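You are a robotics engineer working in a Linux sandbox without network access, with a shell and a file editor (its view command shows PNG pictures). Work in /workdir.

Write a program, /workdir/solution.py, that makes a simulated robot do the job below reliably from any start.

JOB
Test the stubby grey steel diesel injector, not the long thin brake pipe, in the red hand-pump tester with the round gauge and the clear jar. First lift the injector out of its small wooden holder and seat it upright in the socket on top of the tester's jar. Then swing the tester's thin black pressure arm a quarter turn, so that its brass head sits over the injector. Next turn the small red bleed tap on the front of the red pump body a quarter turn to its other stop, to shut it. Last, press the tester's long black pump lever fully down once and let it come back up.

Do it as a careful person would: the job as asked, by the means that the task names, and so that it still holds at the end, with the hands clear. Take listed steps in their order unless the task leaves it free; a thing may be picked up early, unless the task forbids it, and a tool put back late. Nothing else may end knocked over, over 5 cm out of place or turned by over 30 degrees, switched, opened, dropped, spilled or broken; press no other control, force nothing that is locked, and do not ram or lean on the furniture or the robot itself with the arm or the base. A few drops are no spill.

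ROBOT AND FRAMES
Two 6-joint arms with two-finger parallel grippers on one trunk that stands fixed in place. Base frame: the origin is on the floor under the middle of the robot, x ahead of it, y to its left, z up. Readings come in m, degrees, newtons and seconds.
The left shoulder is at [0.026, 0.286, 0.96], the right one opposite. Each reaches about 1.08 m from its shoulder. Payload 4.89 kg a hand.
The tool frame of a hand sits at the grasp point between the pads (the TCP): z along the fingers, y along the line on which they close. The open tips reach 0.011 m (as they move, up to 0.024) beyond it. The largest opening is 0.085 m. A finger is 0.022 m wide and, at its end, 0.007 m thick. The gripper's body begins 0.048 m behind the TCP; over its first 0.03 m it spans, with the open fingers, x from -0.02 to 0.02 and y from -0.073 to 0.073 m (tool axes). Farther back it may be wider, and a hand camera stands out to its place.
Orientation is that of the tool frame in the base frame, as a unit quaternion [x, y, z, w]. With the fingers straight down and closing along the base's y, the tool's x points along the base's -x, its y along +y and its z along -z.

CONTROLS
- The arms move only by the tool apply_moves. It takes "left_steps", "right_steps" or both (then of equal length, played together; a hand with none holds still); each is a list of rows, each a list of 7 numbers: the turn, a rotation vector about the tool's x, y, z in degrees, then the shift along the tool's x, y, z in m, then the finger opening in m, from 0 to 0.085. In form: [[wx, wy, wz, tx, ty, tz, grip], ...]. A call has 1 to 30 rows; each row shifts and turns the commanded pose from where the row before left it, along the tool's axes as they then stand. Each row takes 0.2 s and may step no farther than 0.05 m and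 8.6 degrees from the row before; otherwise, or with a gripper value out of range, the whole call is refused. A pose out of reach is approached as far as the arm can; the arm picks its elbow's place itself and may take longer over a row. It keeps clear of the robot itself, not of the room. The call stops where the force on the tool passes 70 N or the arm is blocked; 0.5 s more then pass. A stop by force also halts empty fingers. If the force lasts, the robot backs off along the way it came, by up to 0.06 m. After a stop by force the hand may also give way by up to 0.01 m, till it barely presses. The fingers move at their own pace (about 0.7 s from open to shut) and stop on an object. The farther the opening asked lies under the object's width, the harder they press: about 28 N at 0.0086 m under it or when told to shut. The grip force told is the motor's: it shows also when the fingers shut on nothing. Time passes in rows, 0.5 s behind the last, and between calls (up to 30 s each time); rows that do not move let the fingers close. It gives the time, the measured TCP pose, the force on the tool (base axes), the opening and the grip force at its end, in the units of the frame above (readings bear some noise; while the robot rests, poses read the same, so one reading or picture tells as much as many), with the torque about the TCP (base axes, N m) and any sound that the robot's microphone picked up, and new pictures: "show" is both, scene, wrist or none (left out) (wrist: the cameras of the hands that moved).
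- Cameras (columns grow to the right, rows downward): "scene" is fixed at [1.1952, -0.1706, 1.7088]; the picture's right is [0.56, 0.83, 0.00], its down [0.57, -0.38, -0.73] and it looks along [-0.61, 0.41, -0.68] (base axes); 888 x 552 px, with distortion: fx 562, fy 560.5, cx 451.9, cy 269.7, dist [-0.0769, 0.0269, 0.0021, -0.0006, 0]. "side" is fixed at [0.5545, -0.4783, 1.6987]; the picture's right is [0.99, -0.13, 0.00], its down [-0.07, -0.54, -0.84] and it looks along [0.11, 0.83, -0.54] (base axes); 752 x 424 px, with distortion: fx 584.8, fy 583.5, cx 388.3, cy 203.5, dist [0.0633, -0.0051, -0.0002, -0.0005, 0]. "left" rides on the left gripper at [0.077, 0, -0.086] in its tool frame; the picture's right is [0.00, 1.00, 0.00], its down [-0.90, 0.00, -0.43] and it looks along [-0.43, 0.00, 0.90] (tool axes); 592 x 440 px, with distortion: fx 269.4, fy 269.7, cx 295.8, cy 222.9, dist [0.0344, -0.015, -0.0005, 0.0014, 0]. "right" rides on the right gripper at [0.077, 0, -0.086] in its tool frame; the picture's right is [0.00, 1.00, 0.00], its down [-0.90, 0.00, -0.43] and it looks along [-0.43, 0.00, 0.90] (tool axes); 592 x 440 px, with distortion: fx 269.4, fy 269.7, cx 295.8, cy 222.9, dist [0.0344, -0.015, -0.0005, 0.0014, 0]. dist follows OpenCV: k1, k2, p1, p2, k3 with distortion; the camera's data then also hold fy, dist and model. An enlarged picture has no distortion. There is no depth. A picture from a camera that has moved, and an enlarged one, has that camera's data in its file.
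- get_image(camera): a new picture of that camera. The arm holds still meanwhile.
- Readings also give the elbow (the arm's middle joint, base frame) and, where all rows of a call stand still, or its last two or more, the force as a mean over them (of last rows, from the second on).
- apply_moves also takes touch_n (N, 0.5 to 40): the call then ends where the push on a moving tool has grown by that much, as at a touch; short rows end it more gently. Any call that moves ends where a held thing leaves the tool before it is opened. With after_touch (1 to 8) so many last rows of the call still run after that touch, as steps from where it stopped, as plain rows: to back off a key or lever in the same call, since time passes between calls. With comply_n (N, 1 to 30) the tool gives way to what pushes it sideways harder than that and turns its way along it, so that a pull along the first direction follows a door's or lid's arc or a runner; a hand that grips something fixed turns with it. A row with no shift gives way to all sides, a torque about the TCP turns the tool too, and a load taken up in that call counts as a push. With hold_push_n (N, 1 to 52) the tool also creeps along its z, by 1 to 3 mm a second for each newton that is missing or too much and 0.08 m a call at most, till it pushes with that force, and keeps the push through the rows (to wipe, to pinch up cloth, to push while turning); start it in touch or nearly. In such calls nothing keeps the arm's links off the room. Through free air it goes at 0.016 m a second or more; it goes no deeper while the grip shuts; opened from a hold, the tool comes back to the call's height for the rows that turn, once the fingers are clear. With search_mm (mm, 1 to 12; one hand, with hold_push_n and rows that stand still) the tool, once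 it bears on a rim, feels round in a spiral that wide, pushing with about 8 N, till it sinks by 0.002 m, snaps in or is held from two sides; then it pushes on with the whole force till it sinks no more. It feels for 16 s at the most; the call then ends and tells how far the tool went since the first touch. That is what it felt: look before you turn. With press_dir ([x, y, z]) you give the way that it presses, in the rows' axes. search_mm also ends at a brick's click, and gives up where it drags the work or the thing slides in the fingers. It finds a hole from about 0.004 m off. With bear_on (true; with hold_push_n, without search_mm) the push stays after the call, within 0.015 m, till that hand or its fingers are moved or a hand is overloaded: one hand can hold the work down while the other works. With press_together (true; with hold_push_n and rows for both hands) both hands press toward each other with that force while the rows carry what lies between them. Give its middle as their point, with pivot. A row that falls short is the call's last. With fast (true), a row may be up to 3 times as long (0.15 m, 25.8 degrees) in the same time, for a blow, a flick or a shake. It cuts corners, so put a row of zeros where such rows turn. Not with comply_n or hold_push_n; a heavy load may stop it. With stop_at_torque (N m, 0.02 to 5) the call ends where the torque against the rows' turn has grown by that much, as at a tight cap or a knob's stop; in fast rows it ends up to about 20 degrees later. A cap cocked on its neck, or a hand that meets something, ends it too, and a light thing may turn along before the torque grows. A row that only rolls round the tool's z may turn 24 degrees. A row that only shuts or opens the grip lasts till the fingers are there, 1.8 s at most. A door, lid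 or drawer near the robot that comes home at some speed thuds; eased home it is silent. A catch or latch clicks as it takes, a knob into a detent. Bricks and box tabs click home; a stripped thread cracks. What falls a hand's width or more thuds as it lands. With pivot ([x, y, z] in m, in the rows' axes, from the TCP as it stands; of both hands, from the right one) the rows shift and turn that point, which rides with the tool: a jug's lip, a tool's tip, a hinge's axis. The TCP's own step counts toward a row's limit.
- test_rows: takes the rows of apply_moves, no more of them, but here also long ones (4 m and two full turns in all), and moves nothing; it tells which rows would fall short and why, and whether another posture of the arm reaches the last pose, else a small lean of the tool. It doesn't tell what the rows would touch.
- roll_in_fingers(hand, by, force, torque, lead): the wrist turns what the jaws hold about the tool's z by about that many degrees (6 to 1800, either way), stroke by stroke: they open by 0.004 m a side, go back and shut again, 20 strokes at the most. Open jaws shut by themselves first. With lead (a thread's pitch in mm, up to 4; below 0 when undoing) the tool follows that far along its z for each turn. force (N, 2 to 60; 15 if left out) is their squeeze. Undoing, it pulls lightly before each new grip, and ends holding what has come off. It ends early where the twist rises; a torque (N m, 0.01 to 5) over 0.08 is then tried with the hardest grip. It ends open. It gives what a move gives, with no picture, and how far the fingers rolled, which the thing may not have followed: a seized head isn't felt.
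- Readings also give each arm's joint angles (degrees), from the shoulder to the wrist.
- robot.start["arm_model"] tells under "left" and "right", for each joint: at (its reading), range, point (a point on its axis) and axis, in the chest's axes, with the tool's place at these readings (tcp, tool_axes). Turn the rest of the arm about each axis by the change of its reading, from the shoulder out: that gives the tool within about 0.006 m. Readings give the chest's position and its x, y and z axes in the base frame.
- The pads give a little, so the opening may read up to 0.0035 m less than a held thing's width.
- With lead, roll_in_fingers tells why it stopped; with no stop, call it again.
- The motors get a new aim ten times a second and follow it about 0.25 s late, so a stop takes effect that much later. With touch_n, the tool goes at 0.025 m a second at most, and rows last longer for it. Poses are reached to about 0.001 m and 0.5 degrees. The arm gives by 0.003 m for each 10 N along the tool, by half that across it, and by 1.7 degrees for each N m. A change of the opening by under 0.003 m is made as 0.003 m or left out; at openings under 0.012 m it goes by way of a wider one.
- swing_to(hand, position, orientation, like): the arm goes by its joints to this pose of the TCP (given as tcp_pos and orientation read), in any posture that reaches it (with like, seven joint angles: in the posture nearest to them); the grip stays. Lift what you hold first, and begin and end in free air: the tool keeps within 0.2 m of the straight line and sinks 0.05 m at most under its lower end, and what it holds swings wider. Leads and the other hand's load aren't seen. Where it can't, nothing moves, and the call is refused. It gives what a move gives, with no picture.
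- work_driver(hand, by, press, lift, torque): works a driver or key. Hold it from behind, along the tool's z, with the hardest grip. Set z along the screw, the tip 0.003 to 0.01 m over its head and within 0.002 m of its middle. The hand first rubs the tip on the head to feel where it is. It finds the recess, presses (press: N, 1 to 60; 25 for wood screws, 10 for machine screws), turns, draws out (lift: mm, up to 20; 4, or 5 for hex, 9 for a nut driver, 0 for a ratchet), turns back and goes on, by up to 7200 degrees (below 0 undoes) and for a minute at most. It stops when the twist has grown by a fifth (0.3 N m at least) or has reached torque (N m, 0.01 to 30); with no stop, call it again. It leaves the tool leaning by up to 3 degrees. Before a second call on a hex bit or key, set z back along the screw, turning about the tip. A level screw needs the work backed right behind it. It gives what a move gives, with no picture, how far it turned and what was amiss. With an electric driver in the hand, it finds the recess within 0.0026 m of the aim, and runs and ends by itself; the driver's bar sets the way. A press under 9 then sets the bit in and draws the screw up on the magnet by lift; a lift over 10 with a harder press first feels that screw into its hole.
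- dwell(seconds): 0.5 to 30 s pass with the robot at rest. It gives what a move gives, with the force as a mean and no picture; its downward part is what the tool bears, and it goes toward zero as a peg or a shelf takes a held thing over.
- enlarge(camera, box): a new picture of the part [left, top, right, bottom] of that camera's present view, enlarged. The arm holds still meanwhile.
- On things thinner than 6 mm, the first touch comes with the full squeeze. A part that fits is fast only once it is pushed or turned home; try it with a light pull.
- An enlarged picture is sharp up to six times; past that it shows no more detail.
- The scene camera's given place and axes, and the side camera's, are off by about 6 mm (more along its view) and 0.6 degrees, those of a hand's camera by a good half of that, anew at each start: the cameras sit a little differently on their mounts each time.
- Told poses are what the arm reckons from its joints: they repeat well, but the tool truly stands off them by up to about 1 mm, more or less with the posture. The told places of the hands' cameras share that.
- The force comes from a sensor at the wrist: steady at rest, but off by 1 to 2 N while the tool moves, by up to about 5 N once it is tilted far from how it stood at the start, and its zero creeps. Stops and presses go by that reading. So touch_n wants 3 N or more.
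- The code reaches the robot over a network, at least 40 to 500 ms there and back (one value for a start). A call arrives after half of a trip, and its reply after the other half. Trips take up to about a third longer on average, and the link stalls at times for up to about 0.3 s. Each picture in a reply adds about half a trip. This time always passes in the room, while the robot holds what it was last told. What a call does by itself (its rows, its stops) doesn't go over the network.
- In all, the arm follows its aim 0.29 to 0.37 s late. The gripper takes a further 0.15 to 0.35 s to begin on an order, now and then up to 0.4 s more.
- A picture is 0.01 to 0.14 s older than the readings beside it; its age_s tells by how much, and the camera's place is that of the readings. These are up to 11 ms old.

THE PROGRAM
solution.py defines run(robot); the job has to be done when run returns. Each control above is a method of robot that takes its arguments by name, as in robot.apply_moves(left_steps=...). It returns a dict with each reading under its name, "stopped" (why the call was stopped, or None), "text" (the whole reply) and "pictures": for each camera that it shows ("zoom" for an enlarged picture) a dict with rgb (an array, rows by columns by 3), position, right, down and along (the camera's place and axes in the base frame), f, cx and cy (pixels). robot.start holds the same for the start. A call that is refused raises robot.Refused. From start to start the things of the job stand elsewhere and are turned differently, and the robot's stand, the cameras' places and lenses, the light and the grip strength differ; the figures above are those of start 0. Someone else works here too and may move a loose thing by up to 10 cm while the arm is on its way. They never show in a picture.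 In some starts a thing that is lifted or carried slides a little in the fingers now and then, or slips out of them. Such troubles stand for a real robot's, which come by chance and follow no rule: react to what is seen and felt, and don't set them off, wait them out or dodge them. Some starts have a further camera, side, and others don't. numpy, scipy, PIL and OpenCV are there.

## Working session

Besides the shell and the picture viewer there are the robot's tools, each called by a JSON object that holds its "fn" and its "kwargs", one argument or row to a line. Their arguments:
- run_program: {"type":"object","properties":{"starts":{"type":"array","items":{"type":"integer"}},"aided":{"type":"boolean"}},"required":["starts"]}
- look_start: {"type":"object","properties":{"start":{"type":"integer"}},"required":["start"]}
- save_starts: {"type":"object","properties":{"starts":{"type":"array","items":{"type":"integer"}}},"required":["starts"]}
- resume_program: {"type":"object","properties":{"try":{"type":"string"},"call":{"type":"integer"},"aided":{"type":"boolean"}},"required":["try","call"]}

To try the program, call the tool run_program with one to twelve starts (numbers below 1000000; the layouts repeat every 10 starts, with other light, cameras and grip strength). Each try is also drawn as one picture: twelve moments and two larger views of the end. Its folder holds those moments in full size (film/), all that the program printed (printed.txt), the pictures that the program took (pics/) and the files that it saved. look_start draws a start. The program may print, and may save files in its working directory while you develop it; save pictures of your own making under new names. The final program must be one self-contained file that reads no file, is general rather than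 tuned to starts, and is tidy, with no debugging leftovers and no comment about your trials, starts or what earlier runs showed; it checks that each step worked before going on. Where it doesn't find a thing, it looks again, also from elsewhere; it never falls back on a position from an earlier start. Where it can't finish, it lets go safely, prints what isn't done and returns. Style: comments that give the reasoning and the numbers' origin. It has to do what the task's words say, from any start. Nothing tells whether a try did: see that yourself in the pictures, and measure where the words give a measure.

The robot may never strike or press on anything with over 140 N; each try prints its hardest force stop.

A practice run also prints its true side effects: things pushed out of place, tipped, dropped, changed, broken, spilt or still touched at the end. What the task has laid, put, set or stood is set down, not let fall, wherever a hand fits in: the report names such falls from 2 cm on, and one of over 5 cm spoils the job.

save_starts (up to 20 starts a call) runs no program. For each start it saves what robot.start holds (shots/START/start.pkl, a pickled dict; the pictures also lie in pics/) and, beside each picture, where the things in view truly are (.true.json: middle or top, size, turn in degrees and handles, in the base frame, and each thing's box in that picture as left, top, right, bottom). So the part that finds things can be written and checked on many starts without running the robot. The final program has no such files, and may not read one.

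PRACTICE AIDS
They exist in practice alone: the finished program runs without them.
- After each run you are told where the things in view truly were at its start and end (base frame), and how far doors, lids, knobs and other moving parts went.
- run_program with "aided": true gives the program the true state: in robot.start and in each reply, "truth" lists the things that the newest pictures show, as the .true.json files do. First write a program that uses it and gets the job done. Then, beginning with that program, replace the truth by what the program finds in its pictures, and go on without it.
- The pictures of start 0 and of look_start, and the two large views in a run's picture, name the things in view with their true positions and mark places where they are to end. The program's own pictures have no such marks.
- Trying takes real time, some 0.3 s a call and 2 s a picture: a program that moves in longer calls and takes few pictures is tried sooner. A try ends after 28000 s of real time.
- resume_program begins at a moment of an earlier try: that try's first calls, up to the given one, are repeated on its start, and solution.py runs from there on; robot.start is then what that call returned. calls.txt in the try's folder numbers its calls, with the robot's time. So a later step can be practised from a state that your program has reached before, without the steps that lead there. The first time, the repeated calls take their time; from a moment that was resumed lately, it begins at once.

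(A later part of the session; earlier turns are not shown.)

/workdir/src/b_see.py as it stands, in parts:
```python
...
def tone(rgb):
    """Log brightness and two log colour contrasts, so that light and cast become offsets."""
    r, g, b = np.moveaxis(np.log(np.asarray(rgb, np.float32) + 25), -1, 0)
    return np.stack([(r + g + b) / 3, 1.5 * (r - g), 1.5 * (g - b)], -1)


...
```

```bash
cd /workdir && cat src/d_job.py
```

```text
# ------------------------------------------------------------------- the job

# Hand poses in the tester's frame from which its camera sees the tester with the bench
# before it. The first two differ enough in direction to show how the camera is turned on
# its mount; the others see past the sides of the jar and the pump.
OVERVIEW = Pose((-0.22, 0.03, 0.37), tool_axes(-10, 10))
CLOSE_VIEW = Pose((-0.1, 0, 0.27), tool_axes(30, 35))
LOOKOUTS = (OVERVIEW, CLOSE_VIEW, Pose((-0.12, -0.14, 0.3), tool_axes(0, 25)),
            Pose((-0.2, 0.22, 0.38), tool_axes(0, 20)))

# The share of an outline that must lie on edges. Chance edges in a cluttered picture can cover
# half of a small outline, and more the more poses are tried; of a large outline they cover less.
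SURELY_SEEN, CLEARLY_SEEN, ROUGHLY_SEEN = 0.64, 0.57, 0.45

AT_STOP = 3  # degrees: a picture gives a handle's angle to about this
HEAD_NEAR = 55  # the pressure arm's angle at which its head is still 8 mm from the injector
HEAD_LIFT = 0.006  # the head hangs 2 mm lower than the seated injector's top, and can rise 8 mm
FORCE_LIMIT = 58  # N: above the 40 N that a handle may take, below the robot's own stop at 70 N


def grasp_on_injector(height, spin, slant, roll, bite):
    """A grasp in the injector's frame, the fingers slanting from its axis. The pads
    reach past that axis by bite, and end at height above its foot."""
    sin, cos = np.sin(np.radians(slant)), np.cos(np.radians(slant))
    tip = tip_reach(2 * HEX_RADIUS)
    place = (bite - tip * sin - PAD_HALF_WIDTH * abs(cos), 0, height + tip * cos + PAD_HALF_WIDTH * sin)
    return Pose(R=rot(Z, spin)) @ Pose(place, tool_axes(0, slant, roll))


# Grasps in order of preference. Those on the hexagon end clear of the rims of cup and socket.
# A lying injector is taken less deep, to keep the tips off the bench; if it is hemmed in,
# then by one end, to bring it out into the open first.
STANDING_GRASPS = [grasp_on_injector(BORE_DEPTH + 0.004, spin, slant, 0, 0.021)
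                   for spin, slant in product((0, -60, 60), (30, 45, 15))]
LYING_GRASPS = [grasp_on_injector(height, spin, slant, roll, 0.011 - 0.0004 * abs(spin))
                for height, slants in ((0.025, (75, 60, 45)), (0.025, (90, 105, 120, 135)),
                                       (0, range(45, 136, 15)), (0.062, range(45, 136, 15)))
                for spin, slant, roll in product((0, -12, 12), slants, (0, 180))]


def upright_at(foot, tester):
    """Poses of the injector standing on foot, with the hand in front of the tester or ever farther round."""
    return [Pose(foot, tester.R @ rot(Z, heading)) for heading in (0, 15, -15, 30, -30, 45, -45)]


def pushing(control, axes, edge, spot, distance):
    """Hand poses that push a handle with the shut fingers, by its angle and the gap to it.

    An edge of the fingers (a tool axis) lies across the handle, with spot (a tool
    point) at that distance from the pivot."""
    corners = np.array(list(product((-PAD_HALF_WIDTH, PAD_HALF_WIDTH), (-PAD_THICKNESS, PAD_THICKNESS),
                                    (0, tip_reach(0))))) - spot

    def pose_at(angle, gap=0):
        normal = unit(np.cross(axes @ edge, control.direction(angle)))
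        normal *= np.sign(normal @ control.onward(angle))
        standoff = control.radius + (corners @ axes.T @ normal).max() + gap
        return Pose(control.point(angle, distance) - standoff * normal - axes @ spot, axes)

    return pose_at


# The tilts bring the far pressure arm within reach and keep the knuckles off the lever at the tap.
PUSH_ARM = pushing(PRESSURE_ARM, tool_axes(-10, 46), Z, (0.011, 0.007, 0), 0.095)
PUSH_TAP = pushing(TAP, tool_axes(35, 55), Z, (0.011, 0, 0.012), 0.036)
PUSH_LEVER = pushing(LEVER, tool_axes(0, 20, 90), X, (0, 0, 0.024), 0.21)


def carrying_head(angle, lift, gap=0):
    """The open hand astride the pressure arm: one pad lies against the arm's side,
    and that pad's sloping edge holds the rim of the brass head up by lift."""
    head = Pose(PRESSURE_ARM.point(angle, HEAD_AT) + (lift - HEAD_DROP) * Z, rot(Z, 90 - angle))
    rim = (-np.sqrt(HEAD_RADIUS ** 2 - PRESSURE_ARM.radius ** 2), -PRESSURE_ARM.radius - gap, 0)
    return head @ Pose(rim, tool_axes(0, 48)) @ Pose((PAD_HALF_WIDTH, OPEN / 2, 0))


class Job:
    """The steps of the test, and what is known of the things so far.

    The injector's pose is kept as injector (base frame) while it rests and as held
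    (tool frame) while it is in the hand; both are None when it has to be looked for.
    """

    def __init__(self, robot):
        self.robot = robot
        self.arms = {hand: Arm(robot, hand) for hand in ('left', 'right')}
        self.mounts = {name: Mount(name in self.arms) for name in {*robot.start['pictures'], *self.arms}}
        self.arm = self.tester = self.holder = self.injector = self.held = None
        self.angles = {PRESSURE_ARM.name: 0, TAP.name: 0, LEVER.name: 0}

    # Getting about

    def tester_now(self):
        return placed(tester_parts(*self.angles.values()), self.tester)

    def obstacles(self, *spared):
        things = [(SURROUNDINGS, self.tester), (HOLDER, self.holder), (INJECTOR, self.injector)]
        parts = self.tester_now() + [q for parts, pose in things if pose for q in placed(parts, pose)]
        return [q for q in parts if q.name not in spared]

    def room_for(self, poses, opening):
        """The least gap that the arm has at these poses to all but the injector and the socket."""
        postures = []
        for pose in poses:
            postures.append(self.arm.joints_for(pose))
            if postures[-1] is None:
                return -np.inf
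        return self.arm.clearance(postures, self.obstacles('injector', 'socket'), opening)

    def holds(self):
        """Whether the injector is still in the hand."""
        if self.arm.read('grip_width') < EMPTY:
            self.held = None
        return self.held is not None

    def holds_firmly(self):
        """Whether the pads are on its body, 22 mm or more across. By an end or its stub it swings freely."""
        return self.holds() and self.arm.read('grip_width') > 0.0205

    def load(self):
        """The held injector as balls in the tool frame. Caught by its stub, it hangs up to 30 mm lower."""
        lowest = 0.012 if self.holds_firmly() else -0.018
        return [string_of_balls(*self.held @ [lowest * Z, 0.07 * Z], HEX_RADIUS)] if self.holds() else []

    def travel(self, goal):
        """Go to goal through free air; more slowly with the injector, and no farther if that falls."""
        stopped = self.arm.travel(goal, self.obstacles(), self.load(), 0.02 if self.holds() else 0.035)
        if stopped and SLIPPED not in stopped:
            raise NotDone('the hand met something on its way')

    # Looking

    def as_view(self, camera, picture):
        arm = self.arms.get(camera)
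        if arm:
            return View(picture, self.mounts[camera], arm.pose(), arm.read('grip_width'))
        return View(picture, self.mounts[camera])

    def look(self, camera=None):
        camera = camera or self.arm.hand
        if camera in self.arms:  # a picture is older than its readings, so the hand must be at rest
            self.arms[camera].reply = self.robot.dwell(seconds=0.5)
        return self.as_view(camera, self.robot.get_image(camera=camera)['pictures'][camera])

    def look_from(self, lookout):
        self.travel(self.tester @ lookout)
        self.arm.grip(OPEN)
        return self.look()

    def enlarged(self, view, point, radius):
        """The ball round point, enlarged from the view that the working hand has now."""
        half = radius * view.focal[0] / max((view.pose().inverse() @ point)[2], radius)
        middle = np.clip(view.project(point), 0, view.size)
        corners = np.clip([middle - half, middle + half], 0, view.size)
        reply = self.robot.enlarge(camera=self.arm.hand, box=corners.astype(int).ravel().tolist())
        return self.as_view(self.arm.hand, reply['pictures']['zoom'])

    def first_views(self):
        """Views in which to seek the tester: the fixed cameras', then the hands', turned about."""
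        fixed = sorted(set(self.mounts) - set(self.arms))
        yield from (self.as_view(name, self.robot.start['pictures'][name]) for name in fixed)
        yield from map(self.look, fixed)
        for heading, arm in product((0, 35, -35), self.arms.values()):
            home = arm.pose()
            arm.move([Pose(home.p + (0.1, 0, 0.08), tool_axes(heading, 50))], 0.03)
            view = self.look(arm.hand)
            arm.move([home], 0.03)
            yield view

    def choose_arm(self):
        """The arm that reaches the far poses and faces the tester's front most squarely."""
        far = [self.tester @ pose for pose in (OVERVIEW, CLOSE_VIEW, PUSH_ARM(0, 0.01), PUSH_LEVER(0, 0.01))]
        able = [arm for arm in self.arms.values() if all(arm.joints_for(pose) is not None for pose in far)]
        if not able:
            raise NotDone('neither arm reaches the tester')
        return min(able, key=lambda arm: angle_between(
            self.tester.p - arm.chest @ arm.model['point'][0], self.tester.R[:, 0]))

    def survey(self):
        """Find the tester from afar, then measure it, and the hand's camera with it, from close by."""
        for view in self.first_views():
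            guess = find_tester(view)
            if guess:
                self.tester = fit_pose(tester_parts(), guess, on_bench(0.02, 0.0001, 5), [view], 0.012)
                if support([view], self.tester_now()) > ROUGHLY_SEEN:
                    break
        else:
            raise NotDone('the tester is not in sight')
        self.arm = self.choose_arm()
        for _ in range(2):
            views = [self.look_from(OVERVIEW), self.look_from(CLOSE_VIEW)]
            align_on_pads(views)
            shifts = square_of_shifts(0.04, 0.004)
            scores = likeness(views, self.tester_now(), self.tester.p[2], shifts, 1500)
            self.tester = fit_pose(tester_parts(), self.tester.shifted(shifts[scores.argmax()]),
                                   on_bench(0.01, 0.005, 2), views, 0.008, calibrate=True)
            dbg('tester', self.tester.p, heading_of(self.tester.R[:, 0]), support(views, self.tester_now()))
            if support(views, self.tester_now()) > ROUGHLY_SEEN:
                return
        raise NotDone('the tester does not look from close by as it should')

    def seek_in_holder(self, view):
        """The injector's pose if it stands in either cup of its holder."""
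        guess = find_holder(view, self.tester)
        view = self.enlarged(view, guess @ (0, -CUP_SPACING / 2, 0.02), 0.08)
        cups = guess, guess @ Pose((0, -CUP_SPACING, 0), rot(Z, 180))
        score, pose = max((fit_holder(view, cup, 0.006) for cup in cups), key=lambda entry: entry[0])
        dbg('holder', score, pose.p, support([view], placed(HOLDER, pose), placed(INJECTOR, pose)))
        if support([view], placed(HOLDER, pose), placed(INJECTOR, pose)) < ROUGHLY_SEEN:
            return None
        self.holder = pose
        return pose if score > CLEARLY_SEEN else None

    def seek_loose(self, view, spot):
        """The injector's pose if it stands or lies about near spot."""
        view, shifts = self.enlarged(view, spot, 0.075), square_of_shifts(0.024, 0.002)
        score, pose = locate_injector(view, loose_poses(spot), shifts, self.obstacles('injector'))
        dbg('loose', score, self.tester.inverse() @ (pose @ (0, 0, .04)), pose.R[:, 2] @ self.tester.R, pose @ (0, 0, .04))
        if score < SURELY_SEEN:
            return None
        # One picture tells the distance least well: come nearer till it rests on what is under it.
        hexagon, solids = pose @ INJECTOR[-1].centre, self.obstacles('injector', 'cup', 'socket')
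        nearer = np.arange(0, 0.012, 0.0005)[:, None] * unit(view.pose().p - hexagon)
        gaps = np.min([distance_to(q, hexagon + nearer) for q in solids], axis=0)
        return pose.shifted(nearer[np.argmax(gaps > HEX_FLAT)])

    def find_injector(self):
        """Look for the injector in its holder, on the bench and at the socket, from one place after another."""
        socket = self.tester @ (SOCKET_RIM * Z)
        for lookout in LOOKOUTS * 2:
            if self.room_for([self.tester @ lookout], OPEN) > 0.005:
                view = self.look_from(lookout)
                loose = (self.seek_loose(view, spot) for spot in [*loose_spots(view, self.tester), socket])
                self.injector = self.seek_in_holder(view) or next(filter(None, loose), None)
                if self.injector:
                    return
        raise NotDone('the injector is not in sight')

    def still_there(self, within):
        """Measure the resting injector anew from where the hand is; someone may have moved it."""
        view = self.look()
        if self.injector is self.holder:
            score, pose = fit_holder(view, self.holder, 0.004)
            dbg('close', pose.p, score)
            if score < CLEARLY_SEEN:
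                return False
            self.holder = pose
        else:
            pose = self.seek_loose(view, self.injector @ INJECTOR[1].centre)
        ends = [0 * Z, INJECTOR_LENGTH * Z]
        if not pose or np.linalg.norm(pose @ ends - self.injector @ ends, axis=1).max() > within:
            return False
        self.injector = pose
        return True

    def measure_held(self):
        """See how the injector sits between the pads now. Tells whether it is seen there, firmly held.

        It may have slid and pitched, and it sits off their middle if its side pin has come under a pad.
        """
        view = self.look()
        if not self.holds_firmly():
            return False
        hexagon = Pose(INJECTOR[-1].centre)
        middle = view.tool @ self.held @ hexagon
        guesses = [middle @ Pose(aside * Y, rot(Y, pitch)) @ hexagon.inverse()
                   for aside, pitch in product((0, -0.0025, 0.0025), range(-30, 31, 5))]
        shifts = square_of_shifts(0.024, 0.0012)[:, [0, 2, 1]] @ middle.R.T
        score, pose = locate_injector(self.enlarged(view, middle.p, 0.06), guesses, shifts, self.obstacles())
        dbg('held', score, *dbg_pose(view.tool @ self.held, pose), pose @ (0, 0, .04), self.arm.read('grip_width'))
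        if score > CLEARLY_SEEN:
            self.held = view.tool.inverse() @ pose
        return score > CLEARLY_SEEN

    def is_seated(self):
        """Whether the injector is seen upright on the socket's floor."""
        seat = self.tester @ Pose(SOCKET_FLOOR * Z)
        for lookout in (None, CLOSE_VIEW):
            view = self.enlarged(self.look_from(lookout) if lookout else self.look(), seat @ (0.05 * Z), 0.05)
            score, pose = fit_injector(view, seat, (0.001, 0.001, 0.001, 5, 5, 0.001), self.tester_now())
            dbg('seated', score, *dbg_pose(seat, pose))
            if score > CLEARLY_SEEN and angle_between(pose.R[:, 2], Z) < 7 and pose.p[2] < seat.p[2] + 0.004:
                self.injector = seat
                return True
        return False

    def fit_control(self, control, lookout):
        """The support and the angle of the control's sleeve, as the hand's camera sees it from lookout."""
        middle = control.point(control.travel / 2, control.grip[1] / 2)
        view = self.enlarged(self.look_from(lookout), self.tester @ middle, 0.9 * control.grip[1])
        others = [q for q in self.tester_now() if q.name not in (control.name, 'head')]

        def sleeve(values):  # its angle, and a slight shift for what the survey is off
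            return placed(control.parts(values[0], 0.005, BLACK)[1:], self.tester.shifted(values[1:]))

        # A fit reaches 5 mm, which at the handle's end is about a thirtieth of its travel.
        fits = [fit(sleeve, [start, 0, 0, 0], [5, 1e-4, 1e-4, 1e-4], [view], 0.005, others)
                for start in np.linspace(0, control.travel, 31)]
        return max((support([view], sleeve(values), others), values[0]) for values in fits)

    def read_angle(self, control, lookouts=(CLOSE_VIEW, OVERVIEW)):
        """The control's angle from the first lookout that shows it clearly, or else from the best."""
        best = 0, 0
        for lookout in lookouts:
            if best[0] < CLEARLY_SEEN:
                best = max(best, self.fit_control(control, lookout))
                dbg('angle', control.name, *best)
        self.angles[control.name] = np.clip(best[1], 0, control.travel)
        return self.angles[control.name]

    # The injector

    def pick_up(self):
        """Grasp the injector and lift it. Tells whether it is in the hand."""
        arm, standing = self.arm, self.injector.R[2, 2] > 0.8
        grasps, opening = (STANDING_GRASPS, 0.06) if standing else (LYING_GRASPS, 0.04)
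        across = self.tester.R @ X if standing else -Z

        def way_out(grasp):  # at the grasp, with the foot out of the cup, and with the tips clear of the top
            pose = self.injector.facing(across) @ grasp
            return [pose.shifted(by * Z) if standing else pose.backed(by) for by in (0, 0.05, 0.065)]

        def feasible(grasp):
            way = way_out(grasp)
            return self.room_for(way, opening) > 0.002 and arm.plan(way[-1], self.obstacles()) is not None

        arm.grip(opening)
        grasp = next(filter(feasible, grasps), None)
        dbg('grasp', grasp and grasps.index(grasp), standing)
        if not grasp:
            raise NotDone('the hand cannot get at the injector')
        self.travel(way_out(grasp)[-1])
        if not self.still_there(0.02):
            return False
        at, lifted, off = way_out(grasp)
        if arm.move([off, at], touch_n=5) or not self.still_there(0.005):
            arm.move([off])
            return False
        arm.grip(0)
        rest, self.injector = self.injector, None
        self.held = (arm.pose().inverse() @ rest).facing(Z)
        arm.move([lifted])
        # Out of a cup or socket it may go sideways only once its foot is seen 10 mm over the rim.
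        clear = self.measure_held() and (arm.pose() @ self.held).p[2] > rest.p[2] + BORE_DEPTH + 0.01
        if standing and not clear:
            self.put_down_by_touch(at)
        return self.holds()

    def put_down_by_touch(self, lowest):
        """Lower the injector, however it hangs, till it bears on something; then let go and rise again."""
        if self.holds():
            start = self.arm.aim
            self.arm.move([lowest], 0.003, touch_n=4)
            self.arm.grip(0.05)
            self.held = None
            self.arm.move([start.shifted(0.02 * Z)])

    def set_down(self, places):
        """Lower the injector to the first of these poses that the arm has room for.

        It is measured again 50 mm over the place, which leaves 26 mm over a rim for what it
        may have slid. The fingers open only once it is felt to stand. Tells whether they did.
        """
        arm = self.arm

        def tool_at(place, height):
            return place.shifted(height * Z) @ self.held.inverse()

        def choose():
            return next((place for place in places if self.room_for(
                [tool_at(place, 0.05), tool_at(place, 0), tool_at(place, 0.02).backed(0.06)], 0.05) > 0.001), None)

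        def short_of(place):
            return self.holds_firmly() and arm.pose().p[2] > tool_at(place, 0.005).p[2]

        for _ in range(5):
            place = self.holds_firmly() and choose()
            dbg('place', place and places.index(place), len(places))
            if not place:
                break
            self.travel(tool_at(place, 0.05))
            if not self.measure_held():
                break
            above, over_rim, beyond_floor = (tool_at(place, height) for height in (0.05, 0.03, -0.006))
            if place is not choose() or np.linalg.norm(above.p - arm.aim.p) > 0.012:
                continue  # it has moved in the fingers, so the way must be planned anew
            touched = arm.move([above, over_rim], touch_n=6) or arm.move([beyond_floor], 0.003, touch_n=6)
            dbg('foot', self.holds() and (arm.pose() @ self.held).p - place.p, bool(touched))
            if short_of(place):  # it stands on the rim: feel round for the bore
                arm.move([arm.aim], hold_push_n=8, search_mm=5, press_dir=(-Z @ arm.aim.R).tolist())
                dbg('search', self.holds() and (arm.pose() @ self.held).p - place.p)
                arm.aim = arm.pose()
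                self.measure_held()
            if touched and self.holds() and not short_of(place):
                arm.grip(0.05)
                self.held, self.injector = None, place
                arm.move([arm.aim.backed(0.06).shifted(0.02 * Z)], 0.02)
                return True
            arm.move([above])
        return False

    def set_aside(self):
        """Free the hand: stand the injector back in its holder, or lay it on the open bench with its
        top end to the front, or, if it cannot be brought to lie so, lower it there as it is."""
        spots = self.tester @ [(-0.2, y, HEX_FLAT) for y in (-0.08, 0.02, 0.12)]
        spots = spots[np.argsort(-np.min([distance_to(q, spots) for q in self.obstacles('bench')], axis=0))]
        if self.holder:
            self.set_down(upright_at(self.holder.p, self.tester))
        self.set_down([Pose(spots[0], self.tester.R @ rot(Z, heading) @ rot(Y, 90)) @ Pose(-INJECTOR[-1].centre)
                       for heading in (180, 150, 210, 120, 240)])
        for spot, axes in product(spots, (self.arm.aim.R, self.tester.R @ tool_axes(0, 30))):
            lowest, above = (Pose(spot + height * Z, axes) for height in (0.02, INJECTOR_LENGTH + 0.04))
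            if self.holds() and self.room_for([above, lowest], 0.05) > 0:
                self.travel(above)
                self.put_down_by_touch(lowest)

    def take_to_socket(self):
        """Seat the held injector, or set it aside for a better grasp. Tells whether it is seated."""
        # It crosses the bench low, and rises only before the jar, far from the bench's edges.
        low = self.tester @ Pose((-0.11, -0.03, 0.064)) @ self.held.inverse()
        if self.holds_firmly() and self.room_for([low], 2 * HEX_RADIUS) > 0.01:
            self.travel(low)
        if self.set_down(upright_at(self.tester @ (SOCKET_FLOOR * Z), self.tester)):
            return self.is_seated()
        self.set_aside()
        return False

    def seat_injector(self):
        self.survey()
        for _ in range(8):
            self.find_injector()
            if self.pick_up() and self.take_to_socket():
                return
        raise NotDone('the injector does not go into the socket')

    # The controls

    def follow(self, poses, step=0.01, **options):
        """Move through poses given in the tester's frame."""
        if self.arm.move([self.tester @ pose for pose in poses], step, **options):
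            raise NotDone('the hand met more resistance than it should')

    def reach_in(self, pose, opening):
        """Bring the fingers to pose along their own length."""
        self.arm.grip(opening)
        self.travel(self.tester @ pose.backed(0.05))
        self.follow([pose], touch_n=20)

    def drive(self, poses, hinge=np.zeros(3)):
        """Follow poses against a handle's resistance.

        The arm yields some 0.4 mm for each newton. So that a stiff handle does not turn
        the fingers aside, the aim leads by what the arm last yielded; but not along the
        hinge, where that would only build up friction.
        """
        for first in range(0, len(poses), 3):
            if np.linalg.norm(self.arm.read('ft_force')) > FORCE_LIMIT:
                raise NotDone('a handle does not give way')
            yielded = (self.arm.aim.p - self.arm.pose().p) @ self.tester.R * (1 - abs(hinge))
            self.follow([pose.shifted(yielded) for pose in poses[first:first + 3]], 0.006)
            dbg('  drive', yielded * 1e3, ((self.tester.inverse() @ self.arm.pose()).p - poses[first:first + 3][-1].p) * 1e3, self.arm.read('ft_force') @ self.tester.R)

    def press_home(self, control, end):
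        """Ease a handle against its stop, near the pose end: there 3 mm more aim gain under 1 mm."""
        arm, onward = self.arm, self.tester.R @ control.onward(control.travel)
        for _ in range(10):
            before, force = arm.pose().p, np.linalg.norm(arm.read('ft_force'))
            if force > FORCE_LIMIT or arm.move([arm.aim.shifted(0.003 * onward)], 0.001):
                break
            dbg(control.name, (arm.pose().p - before) @ onward * 1e3, (arm.pose().p - self.tester @ end.p) @ self.tester.R * 1e3, arm.read('ft_force') @ self.tester.R)
            if (arm.pose().p - before) @ onward < 0.001 and (self.tester @ end.p - arm.pose().p) @ onward < 0.005:
                return True
        return False

    def push_arm(self, angle):
        self.reach_in(PUSH_ARM(angle, 0.01), 0)
        self.drive([PUSH_ARM(a) for a in np.linspace(angle, HEAD_NEAR, 15)], PRESSURE_ARM.axis)
        free = PUSH_ARM(HEAD_NEAR, 0.008)
        self.follow([free, free.backed(0.045).shifted(0.01 * Z)])
        self.angles[PRESSURE_ARM.name] = HEAD_NEAR

    def carry_head(self, angle):
        self.reach_in(carrying_head(angle, -0.004, 0.002), OPEN)
        self.drive([carrying_head(angle, min(0.002 * row, HEAD_LIFT), 0.002) for row in range(1, 10)])
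        self.drive([carrying_head(a, HEAD_LIFT) for a in np.linspace(angle, 90, 15)])
        self.press_home(PRESSURE_ARM, carrying_head(90, HEAD_LIFT))
        free = carrying_head(90, -0.003, 0.002)
        self.follow([carrying_head(90, HEAD_LIFT, 0.002), free], 0.003)
        self.follow([free.backed(0.06)])
        self.angles[PRESSURE_ARM.name] = 90

    def swing_arm(self):
        """Swung freely, the head would meet the injector's top from the side and tip it in the
        socket. So the arm is only pushed till the head is near, and the head is carried the rest."""
        angle = 0
        for _ in range(5):
            if angle < HEAD_NEAR - 15:  # too far round for the hand to come at the head from the front
                self.push_arm(angle)
                angle = self.read_angle(PRESSURE_ARM)
                continue
            self.carry_head(angle)
            upright, angle = self.is_seated(), self.read_angle(PRESSURE_ARM)
            if upright and angle > 90 - AT_STOP:
                return
        raise NotDone('the head does not sit over an upright injector')

    def shut_tap(self):
        angle = 0
        for _ in range(3):
            self.reach_in(PUSH_TAP(angle, 0.008), 0)
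            self.drive([PUSH_TAP(a) for a in np.linspace(angle, 90, 15)], TAP.axis)
            self.press_home(TAP, PUSH_TAP(90))
            self.follow([PUSH_TAP(90, 0.006), PUSH_TAP(90, 0.006).backed(0.05)])
            self.angles[TAP.name] = 90
            angle = self.read_angle(TAP)
            if angle > 90 - AT_STOP:
                return
        raise NotDone('the tap does not stay at its stop')

    def pump(self):
        """One stroke only. The fingers go back up with the lever, so that it does not fly."""
        self.reach_in(PUSH_LEVER(0, 0.008), 0)
        stroke = [PUSH_LEVER(angle) for angle in np.linspace(0, LEVER.travel - 3, 18)]
        self.drive(stroke, LEVER.axis)
        bottomed = self.press_home(LEVER, PUSH_LEVER(LEVER.travel))
        self.follow([*stroke[::-1], PUSH_LEVER(0, 0.008), PUSH_LEVER(0, 0.008).backed(0.05)])
        if not bottomed:
            raise NotDone('the lever did not go fully down')
        if self.read_angle(LEVER, (OVERVIEW, CLOSE_VIEW)) > AT_STOP:
            raise NotDone('the lever did not come back up')

    def withdraw(self):
        """After a failure: set down what the hand holds, and bring it clear."""
        self.arm.move([self.arm.pose().backed(0.05)], touch_n=20)
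        self.set_aside()
        self.travel(self.tester @ OVERVIEW)


def run(robot):
    job = Job(robot)
    steps = [('seating the injector', job.seat_injector), ('swinging the pressure arm over it', job.swing_arm),
             ('shutting the bleed tap', job.shut_tap), ('the pump stroke', job.pump)]
    try:
        while steps:
            steps[0][1]()
            steps.pop(0)
        print('Done: injector seated, pressure arm over it, bleed tap shut, one pump stroke made.')
    except (NotDone, robot.Refused) as reason:
        print(f'Not done: {", ".join(name for name, _ in steps)} ({reason}).')
        try:
            if job.arm:
                job.withdraw()
        except (NotDone, robot.Refused) as hindrance:
            print(f'The hand could not be brought clear ({hindrance}).')
```

```bash
cd /workdir && cat dev/wrap.py dev/inj.py dev/m_catch.py dev/m_drop.py dev/short.py mk.sh mkfinal.sh; cat runs/020_start45/printed.txt | cut -c1-200 | tail -40; ls runs/020_start45 runs/020_start45/pics | head -80
```

```text
# ===== development wrapper (not part of the final program)
import pickle, traceback
np.set_printoptions(precision=4, suppress=True, linewidth=200)
_LOG = []
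def dbg(*a):
    _LOG.append(' '.join(str(round(float(x), 4) if isinstance(x, float) else x) for x in a))
def dbg_pose(a, b):
    d = a.inverse() @ b; return d.p * 1e3, Rotation.from_matrix(d.R).as_rotvec(degrees=True)
def heading_of(v): return np.degrees(np.arctan2(v[1], v[0]))
_run = run
_VIEWS = []
_as_view = Job.as_view
def _rec_view(self, camera, picture):
    v = _as_view(self, camera, picture)
    f = lambda p: (p.p, p.R) if p else None
    _VIEWS.append(dict(camera=camera, picture=picture, tool=f(v.tool), opening=v.opening, mount=(v.mount.shift, v.mount.error),
                       where=[s.name for s in traceback.extract_stack()[-5:-1]], tester=f(self.tester), holder=f(self.holder),
                       held=f(self.held), injector=f(self.injector), angles=dict(self.angles), n=_Spy.n))
    _Spy.job = self
    return v
Job.as_view = _rec_view
class _Spy:
    n = 0
    job = None
    def __init__(s, robot): s.r = robot; s.start = robot.start; s.Refused = robot.Refused; s.fmax = 0; s.calls = []
    def __getattr__(s, name):
        def call(**kw):
            r = ('inject' in globals() and inject(s, name, kw)) or getattr(s.r, name)(**kw); _Spy.n += 1
            if name == 'apply_moves':
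                h = 'left' if 'left_steps' in kw else 'right'
                s.fmax = max(s.fmax, np.linalg.norm(r[h + '_ft_force']))
                snd = [l for l in r['text'].splitlines() if 'sound' in l or 'heard' in l or 'microph' in l]
                s.calls.append(f"{_Spy.n} t={r['time']} rows={len(kw[h + '_steps'])} {r[h + '_tcp_pos']} F={r[h + '_ft_force']} w={r[h + '_grip_width']} {r['stopped'] or ''} {snd or ''}")
                if snd or (r['stopped'] and 'as much as was asked' not in r['stopped']): dbg('!!', s.calls[-1])
                s.t = r['time']
            if r.get('truth'):
                s.calls.append('   truth ' + str([(t['name'][-6:], t.get('now')) if 'now' in t else (t.get('centre'), t.get('tilt'), t.get('yaw')) for t in r['truth'] if 'injector' in t['name'] or ('tester' in t['name'] and 'now' in t)]))
            return r
        return call
def run(robot):
    spy = _Spy(robot)
    try:
        _run(spy)
    except Exception:
        dbg('EXC', traceback.format_exc()); print(_LOG[-1][-300:])
    dbg('fmax', spy.fmax, 'time', spy.t, 'calls', _Spy.n)
    open('log.txt', 'w').write('\n'.join(_LOG) + '\n'); open('moves.txt', 'w').write('\n'.join(spy.calls) + '\n')
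    pickle.dump(_VIEWS, open('views.pkl', 'wb'))
# injected troubles; MODE: drop (falls out), catch (brief opening), rim, moved
_S = dict(done=False)
def _rng(spy): return np.random.default_rng(int(spy.start['pictures']['scene']['rgb'].sum()) % 100000)
def inject(spy, name, kw):
    job = _Spy.job
    if MODE not in ('drop', 'catch') or _S['done'] or name != 'apply_moves' or not job or job.held is None: return
    key = job.arm.hand + '_steps'; rows = kw[key]
    k = _S.setdefault('k', int(_rng(spy).integers(*KRANGE)))
    if k > len(rows): _S['k'] -= len(rows); return
    _S['done'] = True
    dbg('INJECT', k, len(rows))
    if MODE == 'catch':
        return spy.r.apply_moves(**{**kw, key: rows[:k] + [[0] * 6 + [0.029]] + [[0] * 7] + rows[k:]})
    spy.r.apply_moves(**{key: rows[:k]})
    spy.r.apply_moves(**{key: [[0] * 6 + [0.04]]})
    r = dict(spy.r.apply_moves(**{key: [[0] * 7]})); r['stopped'] = 'injected: the held thing left the tool'
    return r
MODE='catch';KRANGE=(4,34)
MODE='drop';KRANGE=(4,31)
Job.swing_arm = Job.shut_tap = Job.pump = lambda self: None
#!/bin/sh
cd /workdir; cat src/*.py dev/wrap.py "$@" > solution.py; python -m py_compile solution.py && rm -rf __pycache__
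#!/bin/sh
cd /workdir; cat src/*.py | grep -v '^ *dbg(' > solution.py; python -m py_compile solution.py && rm -rf __pycache__
Not done: seating the injector, swinging the pressure arm over it, shutting the bleed tap, the pump stroke (the injector does not go into the socket).
runs/020_start45:
calls.txt
film
film.png
log.txt
moves.txt
pics
printed.txt
solution.py
views.pkl

runs/020_start45/pics:
000_left.json
000_left.png
000_right.json
000_right.png
000_scene.json
000_scene.png
000_side.json
000_side.png
004_left.json
004_left.png
007_left.json
007_left.png
012_left.json
012_left.png
013_zoom.json
013_zoom.png
018_left.json
018_left.png
022_left.json
022_left.png
027_left.json
027_left.png
028_zoom.json
028_zoom.png
034_left.json
034_left.png
039_left.json
039_left.png
040_zoom.json
040_zoom.png
041_zoom.json
041_zoom.png
047_left.json
047_left.png
048_zoom.json
048_zoom.png
053_left.json
053_left.png
054_zoom.json
054_zoom.png
056_zoom.json
056_zoom.png
061_left.json
061_left.png
062_zoom.json
062_zoom.png
067_left.json
067_left.png
068_zoom.json
068_zoom.png
070_zoom.json
070_zoom.png
075_left.json
075_left.png
076_zoom.json
076_zoom.png
081_left.json
081_left.png
082_zoom.json
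082_zoom.png
083_zoom.json
083_zoom.png
089_left.json
089_left.png
090_zoom.json
090_zoom.png
095_left.json
095_left.png
```

```bash
cd /workdir && grep -n "" runs/020_start45/log.txt | sed 's/np.float32//g; s/array//g; s/  */ /g' | cut -c1-150 | sed -n 8,24p; cat dev/lib.py | head -60; python - <<'E'
from PIL import Image
import glob
fs=['runs/020_start45/pics/039_left.png','runs/020_start45/pics/041_zoom.png','runs/020_start45/pics/047_left.png','runs/020_start45/pics/048_zoom.png']
ims=[Image.open(f).convert('RGB') for f in fs]
ims=[i.resize((int(i.width*440/i.height),440)) for i in ims]
W=max(ims[0].width+ims[1].width, ims[2].width+ims[3].width)
m=Image.new('RGB',(W,880))
m.paste(ims[0],(0,0));m.paste(ims[1],(ims[0].width,0));m.paste(ims[2],(0,440));m.paste(ims[3],(ims[2].width,440))
m.save('/tmp/m1.png')
E
```

```text
8:INJECT 6 15
9:!! 24 t=49.6 rows=15 [0.843, -0.035, 1.064] F=[0.0, 0.4, 0.3] w=0.0 ['heard: thud, thud']
10:place False 7
11:place False 5
12:holder 0.17269199 [0.6372 0.0689 0.872 ] 0.81531775
13:loose 0.88822407 [-0.0335 -0.0791 0.0136] [ 0.7558 -0.6357 -0.1573] [ 0.7634 -0.0676 0.8737]
14:grasp 34 False
15:loose 0.35517874 [-0.0578 -0.0648 0.03 ] [-0.1492 -0.1925 0.9699] [ 0.7563 -0.0403 0.89 ]
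16:holder 0.18452875 [0.6373 0.0689 0.872 ] 0.8171986
17:loose 0.8828781 [-0.0337 -0.0789 0.014 ] [ 0.7558 -0.6355 -0.1576] [ 0.7634 -0.0673 0.8741]
18:grasp 34 False
19:loose 0.36541203 [-0.0579 -0.0651 0.0313] [-0.1605 -0.1802 0.9704] [ 0.7559 -0.0404 0.8914]
20:holder 0.16298671 [0.6373 0.069 0.872 ] 0.8146299
21:loose 0.8749391 [-0.0341 -0.0787 0.0145] [ 0.7559 -0.6349 -0.1596] [ 0.7632 -0.0669 0.8746]
22:grasp 34 False
23:loose 0.4065934 [-0.0765 -0.0513 0.0346] [-0.2467 -0.0544 0.9676] [ 0.7525 -0.0175 0.8947]
24:holder 0.17718847 [0.6374 0.0692 0.8719] 0.8119177
import os; os.environ['OMP_NUM_THREADS']='1';os.environ['OPENBLAS_NUM_THREADS']='1'
import pickle,json,time,glob,sys
for f in sorted(glob.glob('/workdir/src/*.py')): exec(compile(open(f).read(),f,'exec'))
np.set_printoptions(precision=2,suppress=True,linewidth=170)
def true_tester(things):
    T={t['name']:t for t in things};h=T['diesel nozzle tester holder'];R=rot(Z,h['yaw']+90)
    o=[np.array(h['top'])-.1*Z]
    for n,p in(('pressure pipe',(.06,0,.2)),('bleed tap',(-.072,.13,.09)),('pump lever',(.02,.195,.1))):
        if 'diesel nozzle tester '+n in T:o.append(T['diesel nozzle tester '+n]['pivot']-R@p)
    return Pose(np.mean(o,0),R),np.array(T['diesel injector']['centre'])-.04*Z
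def shot(i):
    s=pickle.load(open(f'/workdir/shots/{i}/start.pkl','rb'));return (s,*true_tester(json.load(open(f'/workdir/shots/{i}/pics/000_scene.true.json'))['things']))
def err(true,pose):
    d=true.inverse()@pose;return np.r_[d.p*1e3,Rotation.from_matrix(d.R).as_rotvec(degrees=True)]
def draw(view,parts,scale=1.5,pads=False,mask=False):
    _,_,uv,n=edge_samples(view,parts);rgb=view.rgb.copy()
    if pads: uv=np.r_[uv,view.project(view.tool@pad_outline(view.opening)[0])]
    if mask: rgb[view.hidden>0,2]=120
    im=cv2.resize(rgb,None,fx=scale,fy=scale,interpolation=cv2.INTER_CUBIC)[...,::-1].copy()
    for u in uv: cv2.circle(im,tuple(np.round((u+.5)*scale-.5).astype(int)),1,(0,255,0),-1)
    return im
def hview(S,k,m):
    p,R,w=S[k]['tcp'];return View(S[k],m,Pose(p,R),w)
def mont(ims,c,out='/tmp/m1.png'):
    ims=list(ims);h=max(i.shape[0] for i in ims);w=max(i.shape[1] for i in ims)
    ims=[np.pad(i,((0,h-i.shape[0]),(0,w-i.shape[1]),(0,0))) for i in ims]
    while len(ims)%c: ims.append(ims[0]*0)
    cv2.imwrite(out,np.vstack([np.hstack(ims[i:i+c]) for i in range(0,len(ims),c)]))
def load7(i):
    S=pickle.load(open(f'/workdir/runs/007_start{i}/e.pkl','rb'));M=pickle.load(open('/workdir/dev/mounts.pkl','rb'))[i]
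    m=Mount(True);m.shift,m.error=M[:2];return S,m,Pose(M[2],M[3])
def tfoot(S,k):
    return np.array([t for t in S[k]['truth'] if t['name']=='diesel injector'][0]['centre'])-.04*Z
def dbg(*a): print(*a)
def views(run):
    out=[]
    for d in pickle.load(open(f'/workdir/runs/{run}/views.pkl','rb')):
        m=Mount(d['tool'] is not None);m.shift,m.error=d['mount'];P=lambda k:Pose(*d[k]) if d[k] else None
        v=View(d['picture'],m,P('tool'),d['opening']);v.where=d['where'];v.zoom='dist' not in d['picture'];v.n=d['n'];v.camera=d['camera']
        v.tester,v.holder,v.held,v.injector,v.angles=P('tester'),P('holder'),P('held'),P('injector'),d['angles'];out.append(v)
    return out
```

View /tmp/m1.png

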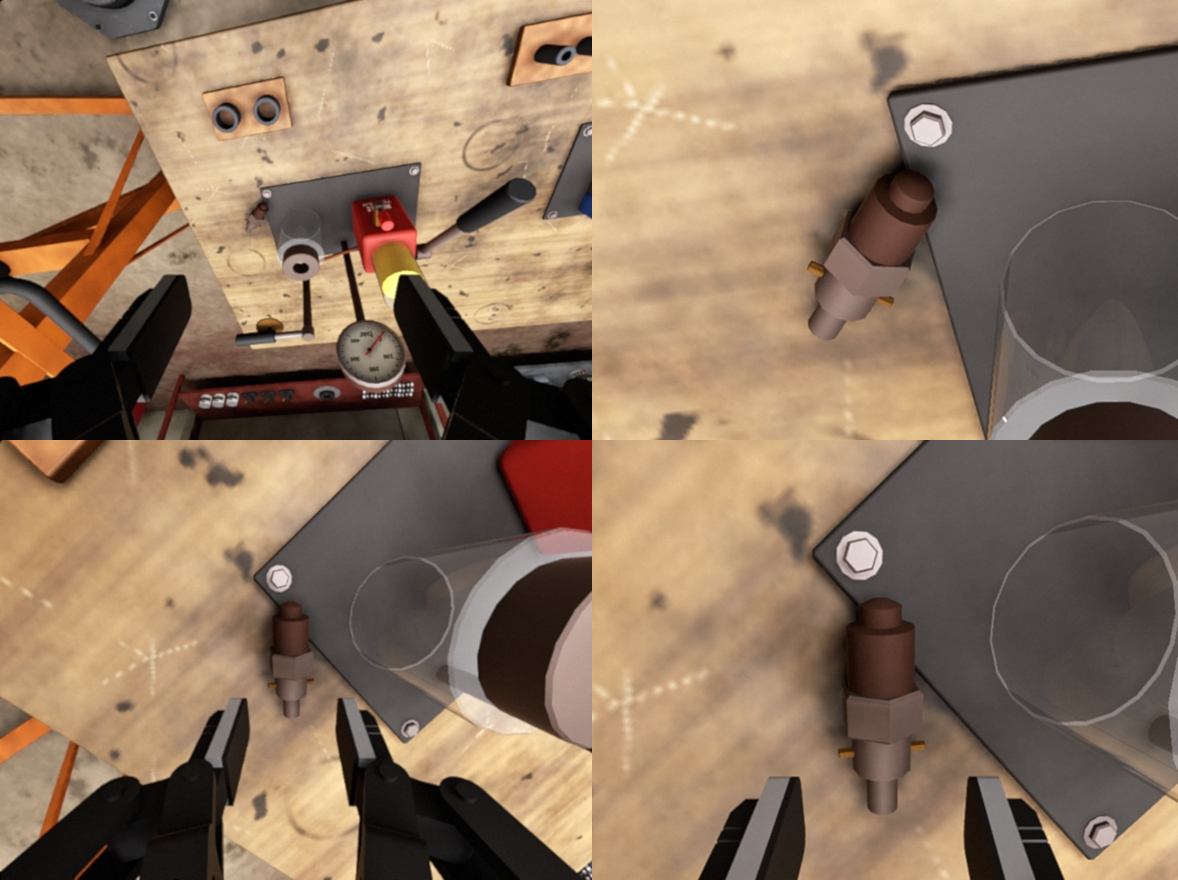

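```bash
cd /workdir && grep -n "" runs/020_start40/log.txt | sed 's/np.float32//g; s/array//g; s/  */ /g' | cut -c1-150 | sed -n 1,24p; sed -n 12,40p runs/020_start40/moves.txt | cut -c1-200; ls runs/020_start40/pics/*.png | sed 's/.*\///' | tr '\n' ' '
```

```text
1:tester [0.9202 0.1691 0.8604] -0.1967 0.76478773
2:holder 0.8303716 [0.7008 0.2276 0.8721] 0.8131343
3:grasp 0 True
4:close [0.7009 0.2271 0.872 ] 0.93248665
5:close [0.7009 0.2269 0.8722] 0.8781677
6:INJECT 5 6
7:holder 0.41294712 [0.7014 0.2277 0.8725] 0.81044054
8:loose 0.42751017 [-0.231 0.0548 0.0756] [-0.0813 0.0363 0.996 ] [0.6894 0.2248 0.936 ]
9:loose 0.18323271 [-0.2485 0.3266 0.0381] [-0.1902 -0.1133 0.9752] [0.6728 0.4966 0.8985]
10:loose 0.44670087 [ 0.1117 0.0884 -0.0013] [-0.1341 0.991 0.001 ] [1.0323 0.2571 0.8591]
11:loose 0.37143508 [-0.0063 0.0054 0.1216] [ 0.0463 0.9989 -0.0011] [0.914 0.1745 0.982 ]
12:holder 0.31373018 [1.1211 0.7807 0.8724] 0.050853956
13:loose 0.16283056 [-0.0053 -0.0624 0.0233] [-0.1413 0.9771 0.1591] [0.9147 0.1068 0.8837]
14:loose 0.16195053 [ 0.0294 -0.0816 0.0112] [-0.0046 0.9999 -0.0149] [0.9494 0.0874 0.8716]
15:loose 0.42434195 [ 0.0092 -0.0484 0.0397] [ 0.0102 -0.0321 0.9994] [0.9292 0.1207 0.9001]
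16:loose 0.42512605 [-0.0112 0.0018 0.1254] [-0.2409 0.9704 -0.0173] [0.9091 0.171 0.9858]
17:holder 0.34343433 [1.1571 0.258 0.8724] 0.07642891
18:loose 0.17242165 [-0.0093 -0.0761 0.0275] [ 0.2946 -0.1766 0.9392] [0.9107 0.0931 0.8879]
19:loose 0.13576317 [ 0.0134 -0.1926 0.0043] [ 0.1133 -0.9612 -0.2516] [ 0.933 -0.0235 0.8647]
20:loose 0.36942676 [ 0.0216 -0.0543 0.028 ] [ 0.1101 -0.2444 0.9634] [0.9417 0.1148 0.8884]
21:loose 0.3987945 [ 0.0007 -0.0074 0.1227] [ 0.4618 -0.8867 -0.0242] [0.9209 0.1617 0.9831]
22:holder 0.14716326 [0.7014 0.2277 0.8722] 0.70779413
23:loose 0.345488 [-0.2247 0.0644 0.0383] [-0.2159 0.2319 0.9485] [0.6958 0.2343 0.8988]
24:loose 0.2737417 [-0.1016 -0.2183 0.0371] [-0.0506 0.1171 0.9918] [ 0.8179 -0.0489 0.8976]
   truth [([0.7, 0.228, 0.912], 0, 0.0), ('e pipe', 0.0), ('ed tap', 90.0), (' lever', -0.0), ('needle', -0.0), ('g head', -0.0)]
   truth [([0.7, 0.228, 0.912], 0, 0.0), ('e pipe', 0.0), ('ed tap', 90.0), (' lever', -0.0), ('needle', -0.0), ('g head', -0.0)]
11 t=21.3 rows=1 [0.7003, 0.1994, 1.2306] F=[-0.1, 0.1, 0.3] w=0.0603  
   truth [([0.7, 0.228, 0.912], 0, 0.0), ('e pipe', 0.0), ('ed tap', 90.0), (' lever', -0.0), ('needle', -0.0), ('g head', -0.0)]
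12 t=25.0 rows=14 [0.7001, 0.228, 0.9912] F=[-0.5, 0.6, 0.9] w=0.0603  
   truth [([0.7, 0.228, 0.912], 0, 0.0), ('e pipe', 0.0), ('ed tap', 90.0), (' lever', -0.0), ('needle', -0.0), ('g head', -0.0)]
   truth [([0.7, 0.228, 0.912], 0, 0.0), ('e pipe', 0.0), ('ed tap', 90.0), (' lever', -0.0), ('needle', -0.0), ('g head', -0.0)]
   truth [([0.7, 0.228, 0.912], 0, 0.0), ('e pipe', 0.0), ('ed tap', 90.0), (' lever', -0.0), ('g head', -0.0)]
15 t=29.9 rows=8 [0.7009, 0.2268, 0.9271] F=[-0.7, 0.6, 0.7] w=0.0603  
   truth [([0.7, 0.228, 0.912], 0, 0.0), ('e pipe', 0.0), ('ed tap', 90.0), (' lever', -0.0), ('g head', -0.0)]
   truth [([0.7, 0.228, 0.912], 0, 0.0), ('e pipe', 0.0), ('ed tap', 90.0), (' lever', -0.0), ('g head', -0.0)]
   truth [([0.7, 0.228, 0.912], 0, 0.0), ('e pipe', 0.0), ('ed tap', 90.0), (' lever', -0.0), ('g head', -0.0)]
18 t=33.1 rows=1 [0.7007, 0.2268, 0.9267] F=[-0.8, 0.3, 0.7] w=0.0252  
   truth [([0.7, 0.227, 0.912], 0, 0.0), ('e pipe', 0.0), ('ed tap', 90.0), (' lever', -0.0), ('g head', -0.0)]
19 t=36.1 rows=6 [0.7011, 0.227, 0.9766] F=[-1.0, 0.3, 0.5] w=0.0  
   truth [([0.725, 0.227, 0.92], 52, 1.0), ('e pipe', 0.0), ('ed tap', 90.0), (' lever', -0.0), ('g head', -0.0)]
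   truth [([0.725, 0.227, 0.92], 52, 1.0), ('e pipe', 0.0), ('ed tap', 90.0), (' lever', -0.0), ('g head', -0.0)]
   truth [([0.725, 0.227, 0.92], 52, 1.0), ('e pipe', 0.0), ('ed tap', 90.0), (' lever', -0.0), ('g head', -0.0)]
22 t=41.0 rows=14 [0.7001, 0.2, 1.2302] F=[0.1, -0.2, -0.6] w=0.0  
   truth [([0.725, 0.227, 0.92], 52, 1.0), ('e pipe', 0.0), ('ed tap', 90.0), (' lever', -0.0), ('g head', -0.0)]
23 t=42.9 rows=1 [0.7001, 0.2, 1.2304] F=[0.1, -0.1, -0.5] w=0.0847  
   truth [([0.725, 0.227, 0.92], 52, 1.0), ('e pipe', 0.0), ('ed tap', 90.0), (' lever', -0.0), ('g head', -0.0)]
   truth [([0.725, 0.227, 0.92], 52, 1.0), ('e pipe', 0.0), ('ed tap', 90.0), (' lever', -0.0), ('g head', -0.0)]
   truth [([0.725, 0.227, 0.92], 52, 1.0), ('e pipe', 0.0), ('ed tap', 90.0), (' lever', -0.0), ('needle', -0.0), ('g head', -0.0)]
   truth [([0.725, 0.227, 0.92], 52, 1.0), ('e pipe', 0.0), ('ed tap', 90.0), (' lever', -0.0), ('needle', -0.0), ('g head', -0.0)]
   truth [([0.725, 0.227, 0.92], 52, 1.0), ('e pipe', 0.0), ('ed tap', 90.0), (' lever', -0.0), ('needle', -0.0), ('g head', -0.0)]
   truth [([0.725, 0.227, 0.92], 52, 1.0), ('e pipe', 0.0), ('ed tap', 90.0), (' lever', -0.0), ('needle', -0.0), ('g head', -0.0)]
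   truth [([0.725, 0.227, 0.92], 52, 1.0), ('e pipe', 0.0), ('ed tap', 90.0), (' lever', -0.0), ('needle', -0.0), ('g head', -0.0)]
   truth [([0.725, 0.227, 0.92], 52, 1.0), ('e pipe', 0.0), ('ed tap', 90.0), (' lever', -0.0), ('needle', -0.0), ('g head', -0.0)]
000_left.png 000_right.png 000_scene.png 000_side.png 004_left.png 008_left.png 011_left.png 012_zoom.png 018_left.png 022_left.png 027_left.png 032_left.png 033_zoom.png 034_zoom.png 035_zoom.png 037_zoom.png 038_zoom.png 042_left.png 043_zoom.png 044_zoom.png 045_zoom.png 047_zoom.png 048_zoom.png 052_left.png 053_zoom.png 054_zoom.png 055_zoom.png 057_zoom.png 058_zoom.png 062_left.png 063_zoom.png 064_zoom.png 065_zoom.png 067_zoom.png 068_zoom.png 072_left.png 073_zoom.png 074_zoom.png 075_zoom.png 077_zoom.png 078_zoom.png 082_left.png 083_zoom.png 084_zoom.png 085_zoom.png 086_zoom.png 088_zoom.png 092_left.png 093_zoom.png 094_zoom.png 095_zoom.png 096_zoom.png 097_zoom.png 101_left.png 102_zoom.png 104_zoom.png 105_zoom.png 106_zoom.png 107_zoom.png 
```

```bash
cd /workdir && python - <<'E'
from PIL import Image
fs=['022_left','032_left','033_zoom','034_zoom']
ims=[Image.open(f'runs/020_start40/pics/{f}.png').convert('RGB') for f in fs]
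ims=[i.resize((int(i.width*440/i.height),440)) for i in ims]
W=max(ims[0].width+ims[1].width, ims[2].width+ims[3].width)
m=Image.new('RGB',(W,880))
m.paste(ims[0],(0,0));m.paste(ims[1],(ims[0].width,0));m.paste(ims[2],(0,440));m.paste(ims[3],(ims[2].width,440))
m.save('/tmp/m1.png')
E
```

```text
(no output)
```

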